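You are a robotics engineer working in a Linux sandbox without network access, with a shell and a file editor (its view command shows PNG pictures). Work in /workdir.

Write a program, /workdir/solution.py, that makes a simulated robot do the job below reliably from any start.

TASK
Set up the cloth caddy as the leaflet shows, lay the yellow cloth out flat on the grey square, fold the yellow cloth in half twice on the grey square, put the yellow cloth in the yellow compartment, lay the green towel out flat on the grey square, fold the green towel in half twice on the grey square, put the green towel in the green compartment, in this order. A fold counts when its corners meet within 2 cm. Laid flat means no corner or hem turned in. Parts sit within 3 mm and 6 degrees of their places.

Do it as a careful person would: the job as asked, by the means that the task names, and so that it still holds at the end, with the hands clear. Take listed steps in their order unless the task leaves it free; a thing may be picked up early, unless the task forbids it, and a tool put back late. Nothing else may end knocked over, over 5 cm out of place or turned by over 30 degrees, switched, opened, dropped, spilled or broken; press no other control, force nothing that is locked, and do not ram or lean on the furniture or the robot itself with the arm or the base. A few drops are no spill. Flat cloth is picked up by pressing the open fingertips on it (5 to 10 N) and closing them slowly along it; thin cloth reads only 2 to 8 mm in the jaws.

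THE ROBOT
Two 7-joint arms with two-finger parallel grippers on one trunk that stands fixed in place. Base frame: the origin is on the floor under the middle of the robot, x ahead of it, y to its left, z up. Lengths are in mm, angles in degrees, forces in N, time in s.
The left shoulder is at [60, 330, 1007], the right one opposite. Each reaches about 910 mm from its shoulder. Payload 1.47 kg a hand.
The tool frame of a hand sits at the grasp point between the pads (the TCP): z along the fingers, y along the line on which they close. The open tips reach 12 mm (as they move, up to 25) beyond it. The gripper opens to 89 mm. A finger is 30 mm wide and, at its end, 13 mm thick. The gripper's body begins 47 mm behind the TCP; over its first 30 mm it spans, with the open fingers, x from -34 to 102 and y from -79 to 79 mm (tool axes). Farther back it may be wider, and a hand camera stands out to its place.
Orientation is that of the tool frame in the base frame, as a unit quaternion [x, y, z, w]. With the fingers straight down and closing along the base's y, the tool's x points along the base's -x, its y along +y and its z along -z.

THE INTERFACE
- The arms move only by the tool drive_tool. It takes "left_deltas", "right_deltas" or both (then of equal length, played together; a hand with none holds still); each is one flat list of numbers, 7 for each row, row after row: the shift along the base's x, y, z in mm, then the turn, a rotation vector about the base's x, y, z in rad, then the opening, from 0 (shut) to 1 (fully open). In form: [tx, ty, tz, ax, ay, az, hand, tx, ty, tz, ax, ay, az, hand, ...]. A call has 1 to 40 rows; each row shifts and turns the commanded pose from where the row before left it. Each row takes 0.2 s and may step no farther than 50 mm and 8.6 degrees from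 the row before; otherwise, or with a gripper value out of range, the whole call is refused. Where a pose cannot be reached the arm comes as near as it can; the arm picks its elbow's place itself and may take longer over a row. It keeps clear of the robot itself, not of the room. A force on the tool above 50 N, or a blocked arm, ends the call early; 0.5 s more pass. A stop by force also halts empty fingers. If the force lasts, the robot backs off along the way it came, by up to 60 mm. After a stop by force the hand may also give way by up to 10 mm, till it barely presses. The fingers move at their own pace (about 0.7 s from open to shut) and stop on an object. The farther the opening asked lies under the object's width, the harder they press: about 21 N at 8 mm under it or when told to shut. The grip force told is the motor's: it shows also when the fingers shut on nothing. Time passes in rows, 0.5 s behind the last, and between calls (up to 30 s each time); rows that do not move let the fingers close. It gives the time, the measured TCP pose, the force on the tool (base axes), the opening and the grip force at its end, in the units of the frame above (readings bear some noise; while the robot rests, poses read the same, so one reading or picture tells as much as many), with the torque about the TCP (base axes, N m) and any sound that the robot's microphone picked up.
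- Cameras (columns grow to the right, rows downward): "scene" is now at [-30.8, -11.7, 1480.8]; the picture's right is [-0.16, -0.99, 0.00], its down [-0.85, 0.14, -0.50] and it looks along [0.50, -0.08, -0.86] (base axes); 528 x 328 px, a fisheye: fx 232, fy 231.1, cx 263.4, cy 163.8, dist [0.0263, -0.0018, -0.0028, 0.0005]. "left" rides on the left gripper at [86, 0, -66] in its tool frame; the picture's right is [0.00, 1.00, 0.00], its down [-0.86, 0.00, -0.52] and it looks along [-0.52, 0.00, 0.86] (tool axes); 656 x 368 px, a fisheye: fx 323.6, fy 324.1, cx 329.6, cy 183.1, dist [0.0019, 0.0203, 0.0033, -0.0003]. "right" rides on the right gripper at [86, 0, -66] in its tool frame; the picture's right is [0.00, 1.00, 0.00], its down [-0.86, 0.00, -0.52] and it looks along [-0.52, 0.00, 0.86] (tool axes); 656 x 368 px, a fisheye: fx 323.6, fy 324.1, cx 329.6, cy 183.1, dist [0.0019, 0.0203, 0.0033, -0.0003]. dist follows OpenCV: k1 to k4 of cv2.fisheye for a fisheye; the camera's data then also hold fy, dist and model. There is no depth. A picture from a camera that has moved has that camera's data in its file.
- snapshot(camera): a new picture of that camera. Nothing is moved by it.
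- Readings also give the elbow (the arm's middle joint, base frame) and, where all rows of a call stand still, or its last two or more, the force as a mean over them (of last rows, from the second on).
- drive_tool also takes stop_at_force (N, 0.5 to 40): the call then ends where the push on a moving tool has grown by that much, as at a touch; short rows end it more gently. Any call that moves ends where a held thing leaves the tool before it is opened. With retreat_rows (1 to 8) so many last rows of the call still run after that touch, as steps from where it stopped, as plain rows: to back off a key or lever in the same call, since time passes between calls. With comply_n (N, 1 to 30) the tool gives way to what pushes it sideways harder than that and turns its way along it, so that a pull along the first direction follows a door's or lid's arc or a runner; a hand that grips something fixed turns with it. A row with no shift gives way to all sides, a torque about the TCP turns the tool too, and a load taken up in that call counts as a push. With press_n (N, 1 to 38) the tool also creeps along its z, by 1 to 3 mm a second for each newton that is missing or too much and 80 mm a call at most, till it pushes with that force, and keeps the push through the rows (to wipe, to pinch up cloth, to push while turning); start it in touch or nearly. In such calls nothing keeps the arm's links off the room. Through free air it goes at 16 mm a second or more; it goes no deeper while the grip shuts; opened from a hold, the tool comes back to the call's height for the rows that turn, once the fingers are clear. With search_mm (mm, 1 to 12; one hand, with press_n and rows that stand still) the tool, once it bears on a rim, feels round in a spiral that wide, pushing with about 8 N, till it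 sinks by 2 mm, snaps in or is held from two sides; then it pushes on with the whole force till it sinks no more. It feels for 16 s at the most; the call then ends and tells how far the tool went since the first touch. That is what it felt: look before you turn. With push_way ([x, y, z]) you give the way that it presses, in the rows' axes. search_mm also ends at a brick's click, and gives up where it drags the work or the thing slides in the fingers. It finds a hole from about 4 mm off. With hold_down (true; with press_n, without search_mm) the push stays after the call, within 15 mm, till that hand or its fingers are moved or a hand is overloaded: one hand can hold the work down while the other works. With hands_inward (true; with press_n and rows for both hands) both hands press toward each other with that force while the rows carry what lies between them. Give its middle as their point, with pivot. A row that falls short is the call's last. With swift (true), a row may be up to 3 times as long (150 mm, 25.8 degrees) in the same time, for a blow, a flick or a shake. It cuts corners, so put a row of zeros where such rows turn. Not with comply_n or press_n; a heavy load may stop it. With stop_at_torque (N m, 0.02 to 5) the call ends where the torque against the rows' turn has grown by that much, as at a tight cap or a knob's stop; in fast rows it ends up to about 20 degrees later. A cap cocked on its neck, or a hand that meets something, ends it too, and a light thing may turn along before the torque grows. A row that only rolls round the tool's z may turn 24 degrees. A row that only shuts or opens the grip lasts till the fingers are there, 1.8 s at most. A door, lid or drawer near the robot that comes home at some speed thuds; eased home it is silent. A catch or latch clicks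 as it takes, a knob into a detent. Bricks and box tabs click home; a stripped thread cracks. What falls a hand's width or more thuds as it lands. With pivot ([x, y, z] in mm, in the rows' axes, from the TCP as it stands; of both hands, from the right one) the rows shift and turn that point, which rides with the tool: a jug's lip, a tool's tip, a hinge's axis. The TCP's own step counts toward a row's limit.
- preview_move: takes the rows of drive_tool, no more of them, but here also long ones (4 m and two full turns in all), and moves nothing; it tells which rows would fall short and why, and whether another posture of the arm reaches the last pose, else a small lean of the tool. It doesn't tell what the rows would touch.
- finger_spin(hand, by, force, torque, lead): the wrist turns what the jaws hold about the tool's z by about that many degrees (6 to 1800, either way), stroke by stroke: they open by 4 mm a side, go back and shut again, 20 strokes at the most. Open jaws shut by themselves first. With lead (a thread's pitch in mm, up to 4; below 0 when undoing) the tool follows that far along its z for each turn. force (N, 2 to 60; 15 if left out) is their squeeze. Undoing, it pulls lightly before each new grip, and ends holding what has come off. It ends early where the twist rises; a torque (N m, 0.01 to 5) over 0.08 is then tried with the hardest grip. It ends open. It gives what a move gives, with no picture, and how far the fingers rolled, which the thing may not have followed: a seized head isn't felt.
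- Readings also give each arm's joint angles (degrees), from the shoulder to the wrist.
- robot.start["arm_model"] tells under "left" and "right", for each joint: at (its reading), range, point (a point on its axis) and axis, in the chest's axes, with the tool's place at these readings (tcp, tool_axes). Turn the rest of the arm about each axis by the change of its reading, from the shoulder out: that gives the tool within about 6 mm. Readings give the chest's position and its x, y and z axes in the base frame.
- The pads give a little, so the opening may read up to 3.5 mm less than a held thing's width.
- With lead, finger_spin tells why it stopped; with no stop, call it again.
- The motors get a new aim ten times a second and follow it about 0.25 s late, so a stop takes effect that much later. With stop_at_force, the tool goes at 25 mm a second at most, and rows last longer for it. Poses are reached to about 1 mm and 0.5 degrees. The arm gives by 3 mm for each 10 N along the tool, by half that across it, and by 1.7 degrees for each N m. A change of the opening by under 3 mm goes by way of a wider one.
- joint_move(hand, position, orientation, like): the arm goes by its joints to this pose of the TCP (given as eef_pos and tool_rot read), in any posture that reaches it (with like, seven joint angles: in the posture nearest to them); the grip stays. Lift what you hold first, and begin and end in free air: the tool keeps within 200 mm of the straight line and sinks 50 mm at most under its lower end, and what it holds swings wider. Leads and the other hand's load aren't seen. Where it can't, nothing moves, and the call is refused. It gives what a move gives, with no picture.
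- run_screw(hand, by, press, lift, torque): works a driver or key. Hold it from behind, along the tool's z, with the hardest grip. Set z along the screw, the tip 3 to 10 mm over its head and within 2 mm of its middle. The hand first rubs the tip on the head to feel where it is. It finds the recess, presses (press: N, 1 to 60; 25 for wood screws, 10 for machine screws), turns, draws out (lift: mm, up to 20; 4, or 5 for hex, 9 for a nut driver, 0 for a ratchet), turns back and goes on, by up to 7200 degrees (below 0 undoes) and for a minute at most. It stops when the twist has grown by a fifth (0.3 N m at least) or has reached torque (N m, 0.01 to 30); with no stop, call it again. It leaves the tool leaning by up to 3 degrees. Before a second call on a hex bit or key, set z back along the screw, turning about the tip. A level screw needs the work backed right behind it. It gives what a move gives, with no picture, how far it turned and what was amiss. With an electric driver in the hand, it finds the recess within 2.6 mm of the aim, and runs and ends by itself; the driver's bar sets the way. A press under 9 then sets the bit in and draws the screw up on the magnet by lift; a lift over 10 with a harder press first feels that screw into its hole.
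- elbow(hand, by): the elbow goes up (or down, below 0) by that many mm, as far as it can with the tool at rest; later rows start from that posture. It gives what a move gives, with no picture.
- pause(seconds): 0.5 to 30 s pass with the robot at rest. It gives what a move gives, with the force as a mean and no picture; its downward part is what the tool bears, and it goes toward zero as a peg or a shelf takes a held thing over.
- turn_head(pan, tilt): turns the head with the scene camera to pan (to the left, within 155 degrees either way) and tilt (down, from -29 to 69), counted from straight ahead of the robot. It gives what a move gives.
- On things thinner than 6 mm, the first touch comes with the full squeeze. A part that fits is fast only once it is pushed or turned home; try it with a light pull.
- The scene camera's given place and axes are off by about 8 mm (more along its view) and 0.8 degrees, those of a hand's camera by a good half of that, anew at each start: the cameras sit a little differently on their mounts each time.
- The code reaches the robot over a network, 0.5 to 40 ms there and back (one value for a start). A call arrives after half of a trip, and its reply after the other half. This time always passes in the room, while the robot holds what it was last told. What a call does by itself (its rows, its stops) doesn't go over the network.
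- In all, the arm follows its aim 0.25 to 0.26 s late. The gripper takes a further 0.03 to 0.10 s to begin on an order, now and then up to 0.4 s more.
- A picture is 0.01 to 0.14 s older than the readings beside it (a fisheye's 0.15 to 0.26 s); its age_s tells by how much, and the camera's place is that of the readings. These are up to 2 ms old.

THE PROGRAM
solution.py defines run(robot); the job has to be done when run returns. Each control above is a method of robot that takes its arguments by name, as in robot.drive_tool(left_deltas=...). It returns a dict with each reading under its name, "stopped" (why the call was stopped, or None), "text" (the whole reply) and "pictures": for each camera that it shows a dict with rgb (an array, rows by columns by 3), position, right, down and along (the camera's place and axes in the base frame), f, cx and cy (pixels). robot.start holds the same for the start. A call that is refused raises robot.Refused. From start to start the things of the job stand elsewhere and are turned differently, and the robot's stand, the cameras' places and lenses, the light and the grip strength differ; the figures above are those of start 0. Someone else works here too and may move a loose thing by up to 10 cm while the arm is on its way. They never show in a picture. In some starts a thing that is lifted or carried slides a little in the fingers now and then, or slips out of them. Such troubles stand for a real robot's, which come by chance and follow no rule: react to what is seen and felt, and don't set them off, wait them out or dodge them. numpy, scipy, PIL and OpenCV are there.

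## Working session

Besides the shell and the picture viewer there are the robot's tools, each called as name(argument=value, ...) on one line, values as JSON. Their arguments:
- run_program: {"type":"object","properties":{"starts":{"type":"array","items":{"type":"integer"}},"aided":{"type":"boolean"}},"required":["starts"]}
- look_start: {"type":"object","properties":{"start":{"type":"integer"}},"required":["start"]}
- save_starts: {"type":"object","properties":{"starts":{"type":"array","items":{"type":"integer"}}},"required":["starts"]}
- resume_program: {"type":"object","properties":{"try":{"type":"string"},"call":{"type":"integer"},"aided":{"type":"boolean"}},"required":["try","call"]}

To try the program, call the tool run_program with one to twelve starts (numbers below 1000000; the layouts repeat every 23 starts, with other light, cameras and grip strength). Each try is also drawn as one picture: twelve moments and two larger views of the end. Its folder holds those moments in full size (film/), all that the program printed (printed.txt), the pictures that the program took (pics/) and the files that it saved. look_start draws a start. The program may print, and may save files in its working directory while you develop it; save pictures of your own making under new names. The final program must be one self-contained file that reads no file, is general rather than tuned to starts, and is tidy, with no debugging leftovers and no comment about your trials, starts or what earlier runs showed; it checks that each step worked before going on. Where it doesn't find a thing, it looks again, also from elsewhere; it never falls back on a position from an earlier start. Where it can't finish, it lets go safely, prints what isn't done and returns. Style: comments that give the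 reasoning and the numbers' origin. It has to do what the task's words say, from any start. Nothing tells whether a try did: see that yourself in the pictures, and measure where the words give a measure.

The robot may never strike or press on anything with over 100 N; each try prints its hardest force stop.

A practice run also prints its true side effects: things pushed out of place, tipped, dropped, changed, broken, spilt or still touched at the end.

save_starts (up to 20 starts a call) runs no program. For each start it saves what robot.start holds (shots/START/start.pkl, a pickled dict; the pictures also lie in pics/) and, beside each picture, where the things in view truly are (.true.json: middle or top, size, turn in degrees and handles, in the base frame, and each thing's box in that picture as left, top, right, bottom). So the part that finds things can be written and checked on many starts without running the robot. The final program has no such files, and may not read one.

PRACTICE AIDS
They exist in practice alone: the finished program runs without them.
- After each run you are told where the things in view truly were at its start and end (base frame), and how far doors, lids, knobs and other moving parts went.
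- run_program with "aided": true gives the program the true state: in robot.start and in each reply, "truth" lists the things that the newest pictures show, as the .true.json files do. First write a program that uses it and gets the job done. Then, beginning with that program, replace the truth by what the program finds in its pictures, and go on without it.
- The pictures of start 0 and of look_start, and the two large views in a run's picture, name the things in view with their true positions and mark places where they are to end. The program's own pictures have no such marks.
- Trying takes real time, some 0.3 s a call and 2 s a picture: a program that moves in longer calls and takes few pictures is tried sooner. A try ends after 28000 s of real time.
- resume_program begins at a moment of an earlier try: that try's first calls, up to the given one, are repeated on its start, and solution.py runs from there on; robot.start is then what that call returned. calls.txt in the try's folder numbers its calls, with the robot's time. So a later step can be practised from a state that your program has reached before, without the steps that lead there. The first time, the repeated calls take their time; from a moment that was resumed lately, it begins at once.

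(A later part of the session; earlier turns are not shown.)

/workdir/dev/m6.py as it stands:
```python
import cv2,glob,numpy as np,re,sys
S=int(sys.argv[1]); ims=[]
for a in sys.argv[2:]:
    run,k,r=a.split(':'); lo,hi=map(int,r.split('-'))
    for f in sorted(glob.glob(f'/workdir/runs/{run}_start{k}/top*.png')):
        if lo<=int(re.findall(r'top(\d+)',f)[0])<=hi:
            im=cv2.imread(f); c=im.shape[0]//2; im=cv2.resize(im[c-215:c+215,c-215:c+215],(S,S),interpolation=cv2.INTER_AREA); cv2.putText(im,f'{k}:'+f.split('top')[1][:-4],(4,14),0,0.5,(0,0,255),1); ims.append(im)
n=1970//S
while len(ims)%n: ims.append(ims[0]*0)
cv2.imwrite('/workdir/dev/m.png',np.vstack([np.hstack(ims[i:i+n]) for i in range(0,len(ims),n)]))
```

View /workdir/dev/m.png

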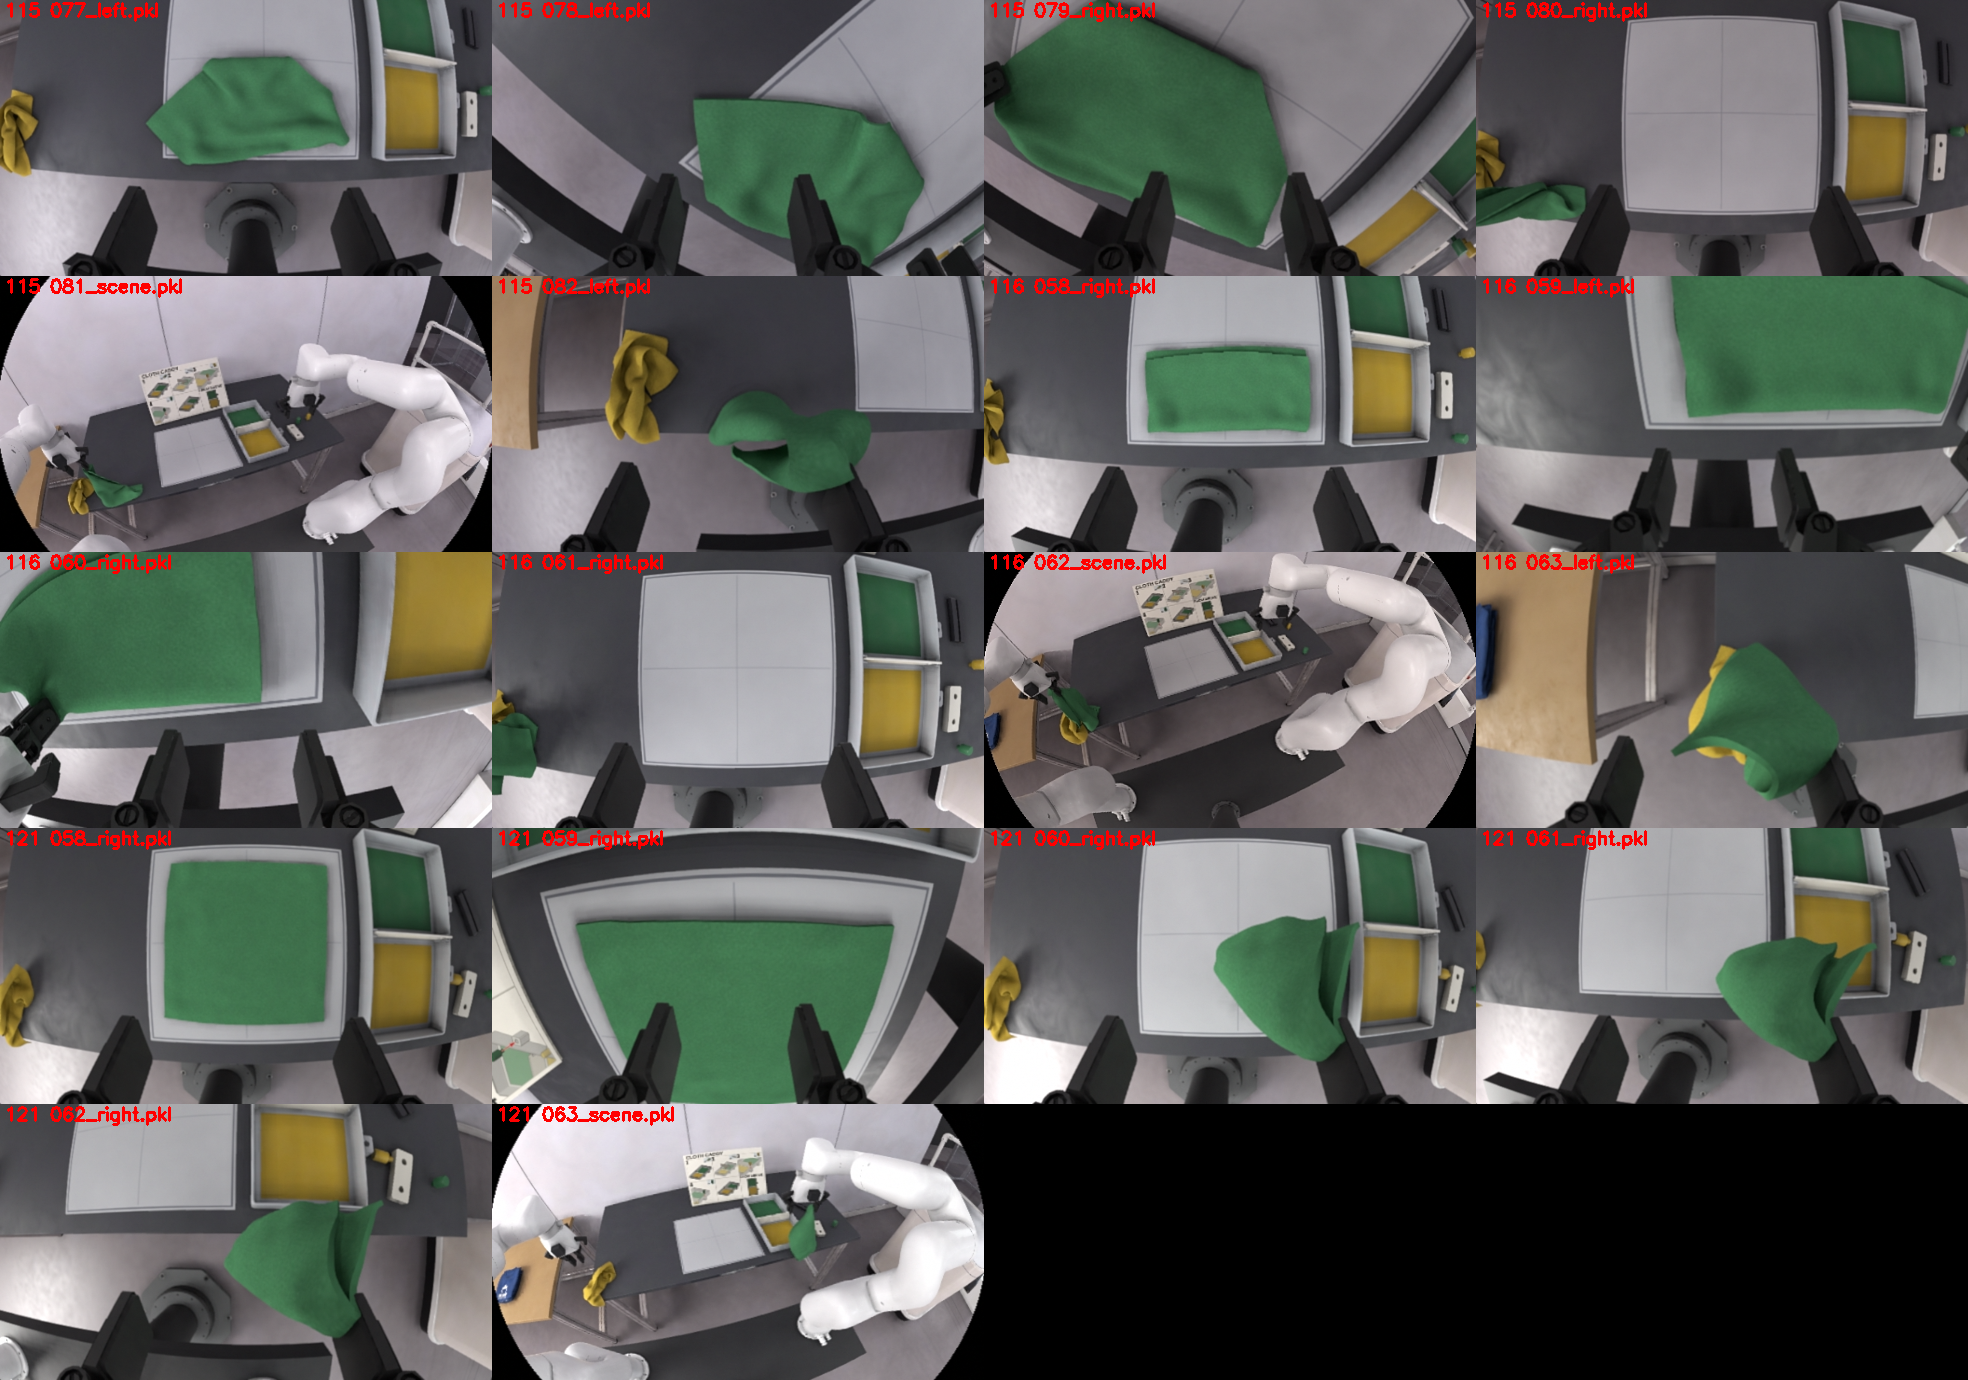

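```bash
cd /workdir; python3 dev/m6.py 218 031:113:43-73 031:114:39-98 031:117:38-89 031:119:33-76 031:123:33-68
```

```text
(no output)
```

View /workdir/dev/m.png

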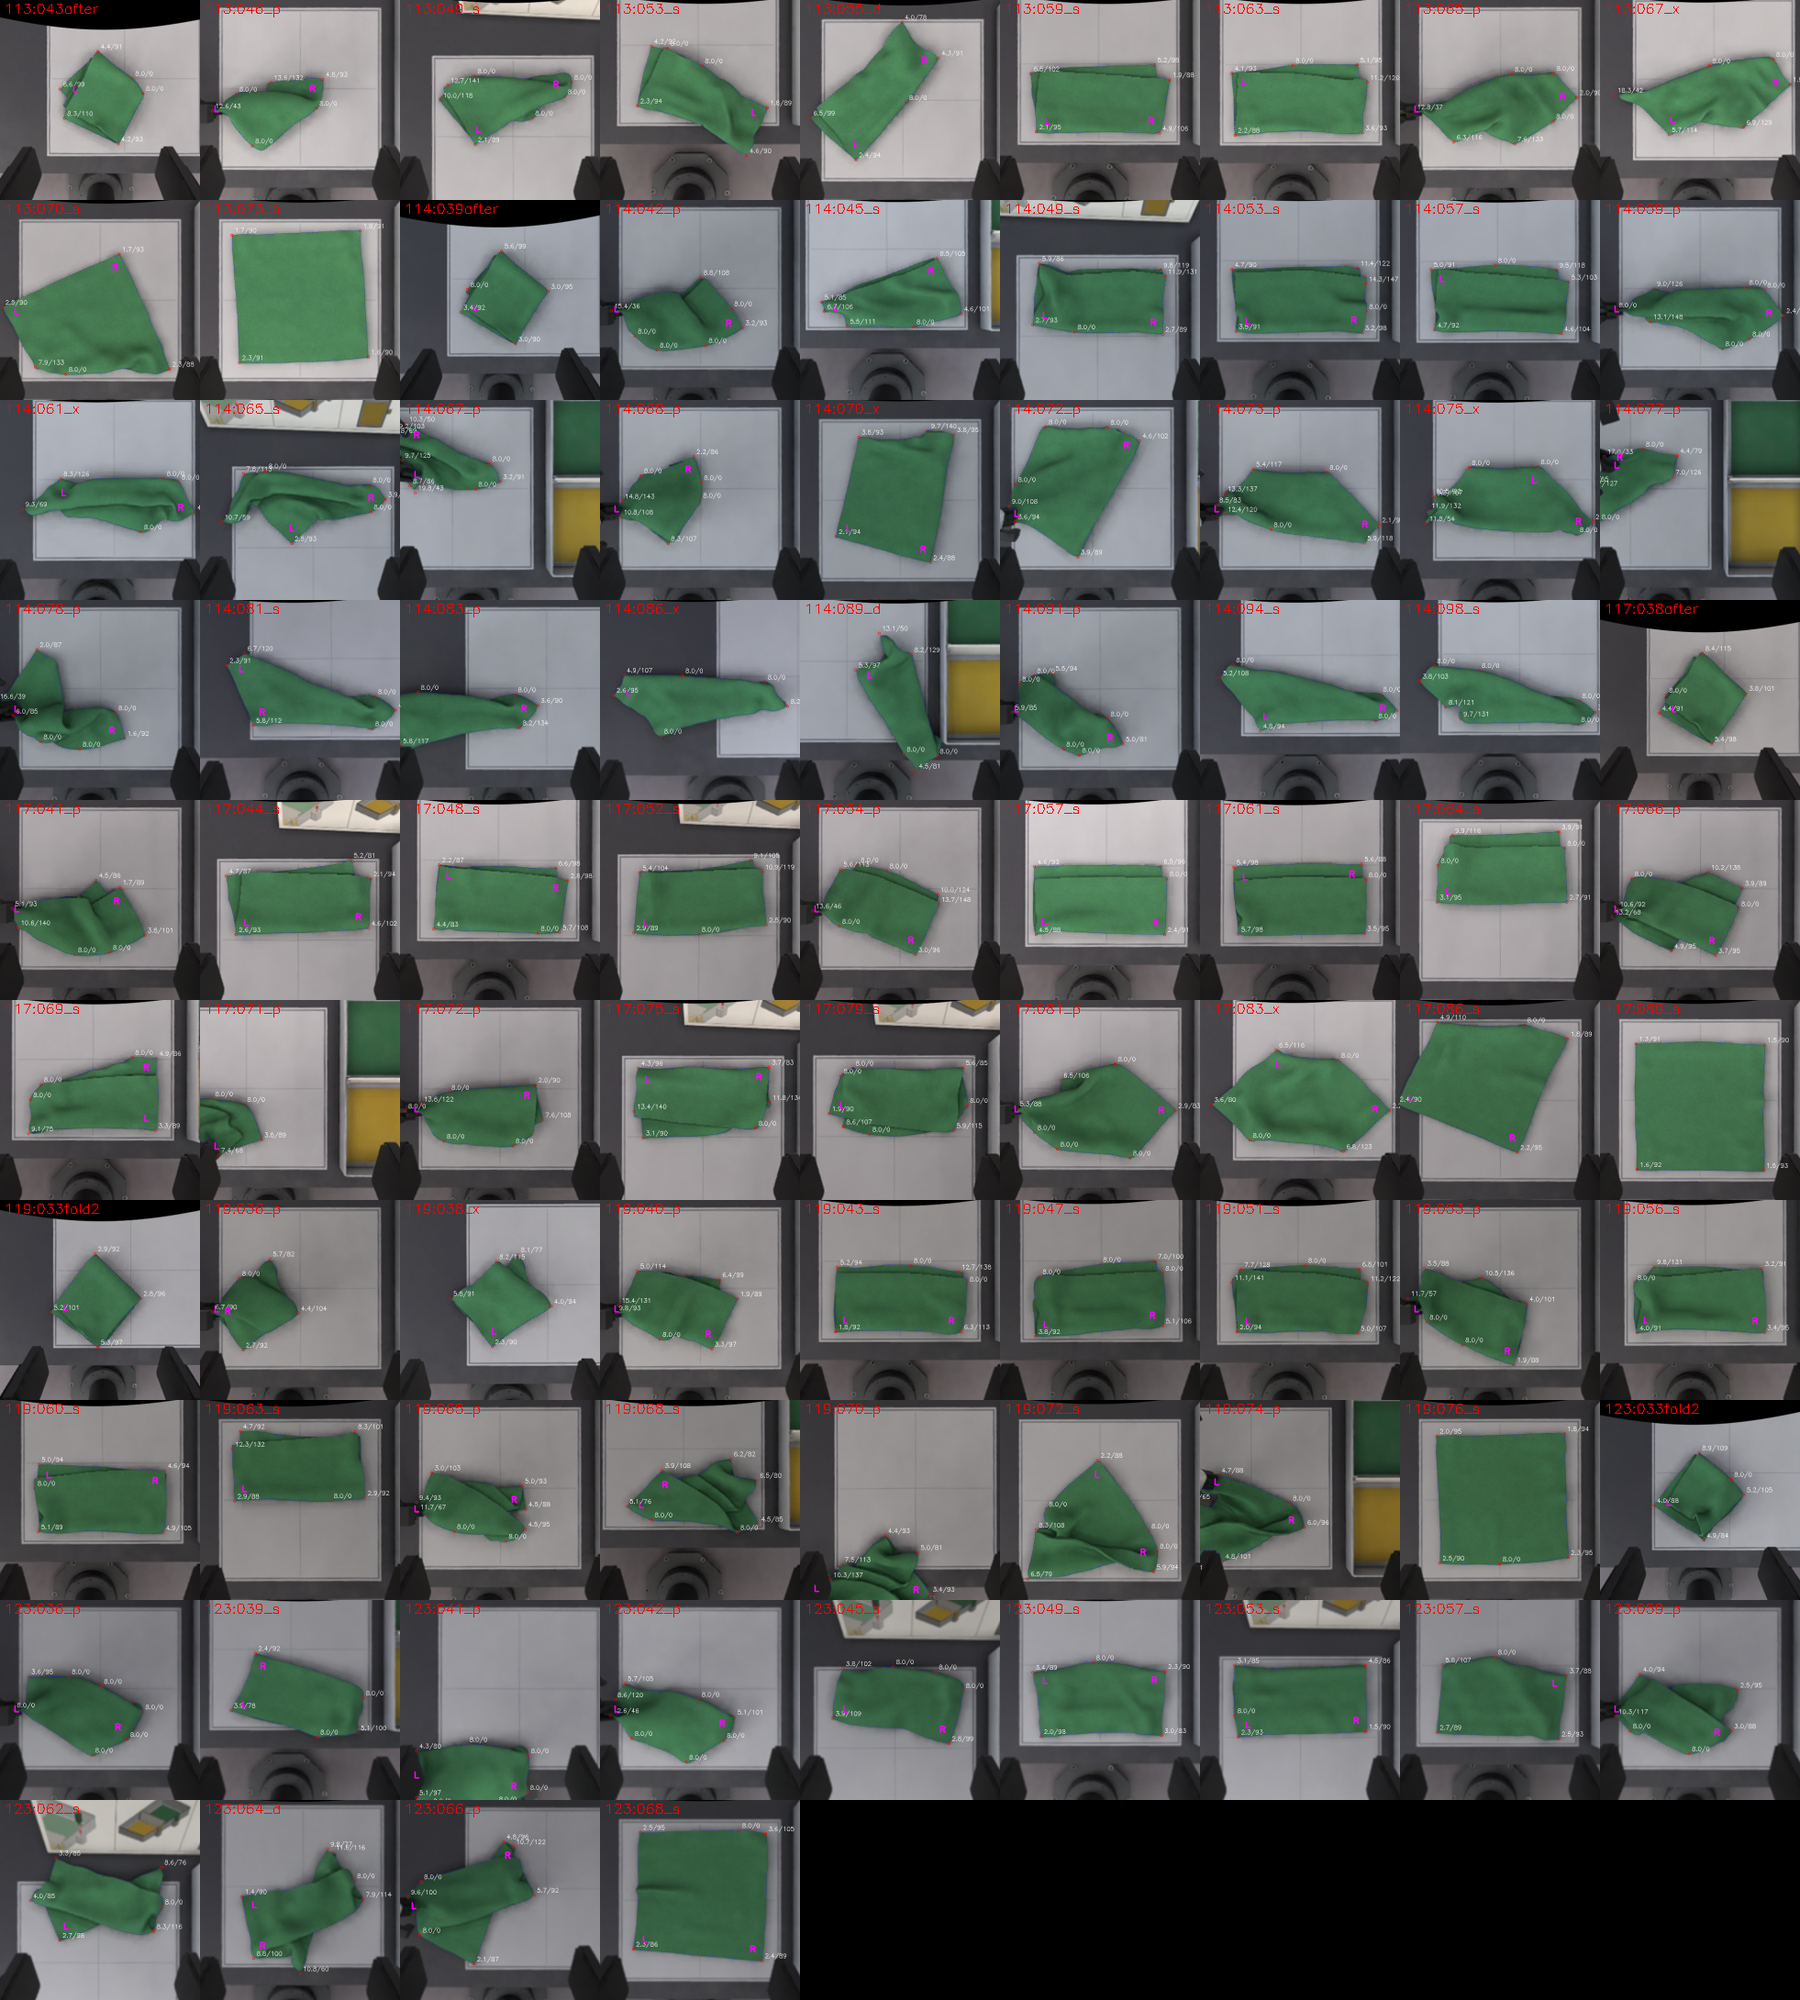

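```bash
cd /workdir; for k in 113 114 117 119 123 120 112; do echo == $k; awk '/fold2/{p=1} p{print}' runs/031_start$k/log.txt | grep -e ^look -e '  pinch' -e stretched -e '  low' -e crowded -e partner -e trail | sed -E 's/look ([0-9]+[_a-z0-9]*) t [0-9.]+ cover ([0-9.]+).*oblong \[([0-9.]+), ([0-9.]+).*/\n\1:\2/; s/  pinch (left|right) ([0-9.]+) z .* open \[[^]]*\] \[([^]]*)\]/\1 \3/; s/  pinch left right.*//; s/stretched ([0-9]+).*/st \1/; s/partner ([0-9]+)_p/p\1/; s/left/L/; s/right/R/; s/low ([0-9]+).*/low \1/' | tr '\n' '|' | sed 's/||/\n/g; s/  */ /g' | grep -v -e fold -e after | tr '\n' ';'; echo; done
```

```text
== 113
049_s:0.33|L 7.8|R 8.1| low 183| way -1 st 170;053_s:0.43|L 9.4;055_d:0.46|L 9.6|R 6.9| low 188| way -1 st 190;059_s:0.52|L 9.4|R 10.3| low 169| way -1 st 165;063_s:0.52|L 6.0| trail| p065 4.96 377.9|R 4.5| low 275;067_x:0.46|L 6.7|R 5.3| low 210| way -1 st 203;070_s:0.79|L 4.8|R 5.1| way 1 st 186;073_s:1.01;
== 114
045_s:0.37|L 7.7|R 11.1| low 174| way 1 st 167;049_s:0.49|L 8.8|R 6.1| low 188| way -1 st 189;053_s:0.51|L 9.2|R 6.1| low 185| way -1 st 184;057_s:0.52|L 5.1| trail| p059 5.38 391.73|R 4.8| low 276;061_x:0.38|L 9.8|R 4.7| low 258| way 1 st 230;065_s:0.39|L 6.4| p067 inf 143.34| trail| p068 3.22 228.96|R 9.6| low 165| way 1 st 157;070_x:0.68|L 4.3| p072 7.55 340.39| trail| p073 5.08 384.01|R 5.7| low 275;075_x:0.48|L 11.0| p077 inf 35.15| trail| p078 2.23 271.8|R 4.2| low 245| way -1 st 239;081_s:0.41|L 4.4| p083 6.61 371.39|R 5.2| low 273;086_x:0.41|L 6.0;089_d:0.33|L 10.4| trail| p091 5.72 272.4|R 5.0| low 252| way -1 st 233;094_s:0.39|L 7.2|R 4.4| low 244| way -1 st 228;098_s:0.37|;
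== 117
044_s:0.53|L 9.3|R 6.5| low 191| way -1 st 190;048_s:0.5|L 9.2|R 11.0| low 191| way 1 st 191;052_s:0.5|L 8.6| trail| p054 3.41 264.43|R 9.9| low 201| way -1 st 199;057_s:0.54|L 10.0|R 8.1| low 186| way -1 st 189;061_s:0.56|L 7.4|R 9.6| low 176| way 1 st 175;064_s:0.53|L 4.8| trail| p066 4.06 265.0|R 7.1| low 205| way -1 st 200;069_s:0.45|L 9.9| p071 inf 173.51| trail| p072 3.06 280.84|R 9.8| low 217| way 1 st 215;075_s:0.52|L 6.8|R 5.1| low 191| way 1 st 188;079_s:0.49|L 4.2| trail| p081 5.89 374.47|R 5.2| low 275;083_x:0.7|L 10.3|R 4.7| low 215| way 1 st 209;086_s:0.86|L 4.3|R 4.4| way -1 st 186;089_s:1.0;
== 119
038_x:0.28|L 8.1| trail| p040 3.37 252.47|R 9.3| low 203| way -1 st 199;043_s:0.51|L 4.7|R 7.6| low 187| way -1 st 187;047_s:0.52|L 8.7|R 9.3| low 183| way -1 st 182;051_s:0.51|L 6.6| trail| p053 2.54 270.13|R 7.9| low 202| way -1 st 200;056_s:0.49|L 9.4|R 7.3| low 188| way -1 st 188;060_s:0.51|L 8.2|R 9.1| low 173| way 1 st 173;063_s:0.51|L 7.5| trail| p065 4.96 267.23|R 6.0| low 205| way -1 st 199;068_s:0.35|L 10.0| p070 4.33 277.03|R 3.0| low 251| way -1 st 243;072_s:0.58|L 4.3| p074 6.78 235.15|R 4.7| low 177| way 1 st 186;076_s:1.0;
== 123
039_s:0.44|L 8.8| p041 8.72 272.98| trail| p042 6.36 287.05|R 7.5| low 215| way 1 st 205;045_s:0.46|L 6.5|R 6.5| low 172| way -1 st 171;049_s:0.52|L 6.1|R 11.0| low 170| way 1 st 166;053_s:0.54|L 4.2|R 7.5| low 172| way -1 st 171;057_s:0.54|L 5.2| trail| p059 4.17 283.39|R 8.8| low 216| way 1 st 210;062_s:0.43|L 3.9;064_d:0.43|L 4.3| p066 5.44 269.94|R 4.8| low 214| way 1 st 212;068_s:0.98|L 4.8|R 4.5| way -1 st 187;071_s:0.99;
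== 120
045_x:0.25|L 7.7| trail| p047 3.71 305.18|R 8.4| low 254| way -1 st 235;050_s:0.46|L 7.5;052_d:0.5|L 8.9| p054 5.81 234.98|R 8.8| low 176| way 1 st 175;057_s:0.51|L 5.9| trail| p059 6.93 224.1|R 4.2| low 163| way -1 st 161;061_x:0.82|L 6.8| crowded 143.25| p064 6.14 331.18|R 8.7| way 1 st 255;067_s:0.48|L 4.3| p069 2.18 240.55|R 5.1| low 182| way -1 st 185;071_s:0.95|L 4.3| p073 inf 177.24| trail| p074 7.49 353.64|R 9.4| way 1 st 275;076_x:0.57|L 6.3|R 4.5| low 219| way 1 st 212;079_s:0.9|L 4.7| p081 4.51 246.46|R 4.1| way -1 st 186;083_s:0.99;
== 112
057_s:0.4|L 8.0|R 5.9| low 164| way -1 st 154;060_x:0.77|L 4.9| p062 3.7 223.48|R 4.6| way -1 st 187;064_s:0.99;086_x:0.28|L 8.9| trail| p088 inf 95.79;090_x:0.27|L 12.5;092_d:0.3|L 7.3| p094 inf 28.67| trail| p095 inf 26.32;097_x:0.27|L 14.0| trail| p099 inf 25.61;101_x:0.28|L 11.5| trail| p103 8.08 252.97|R 7.1| low 212| way 1 st 203;106_s:0.4|;
```

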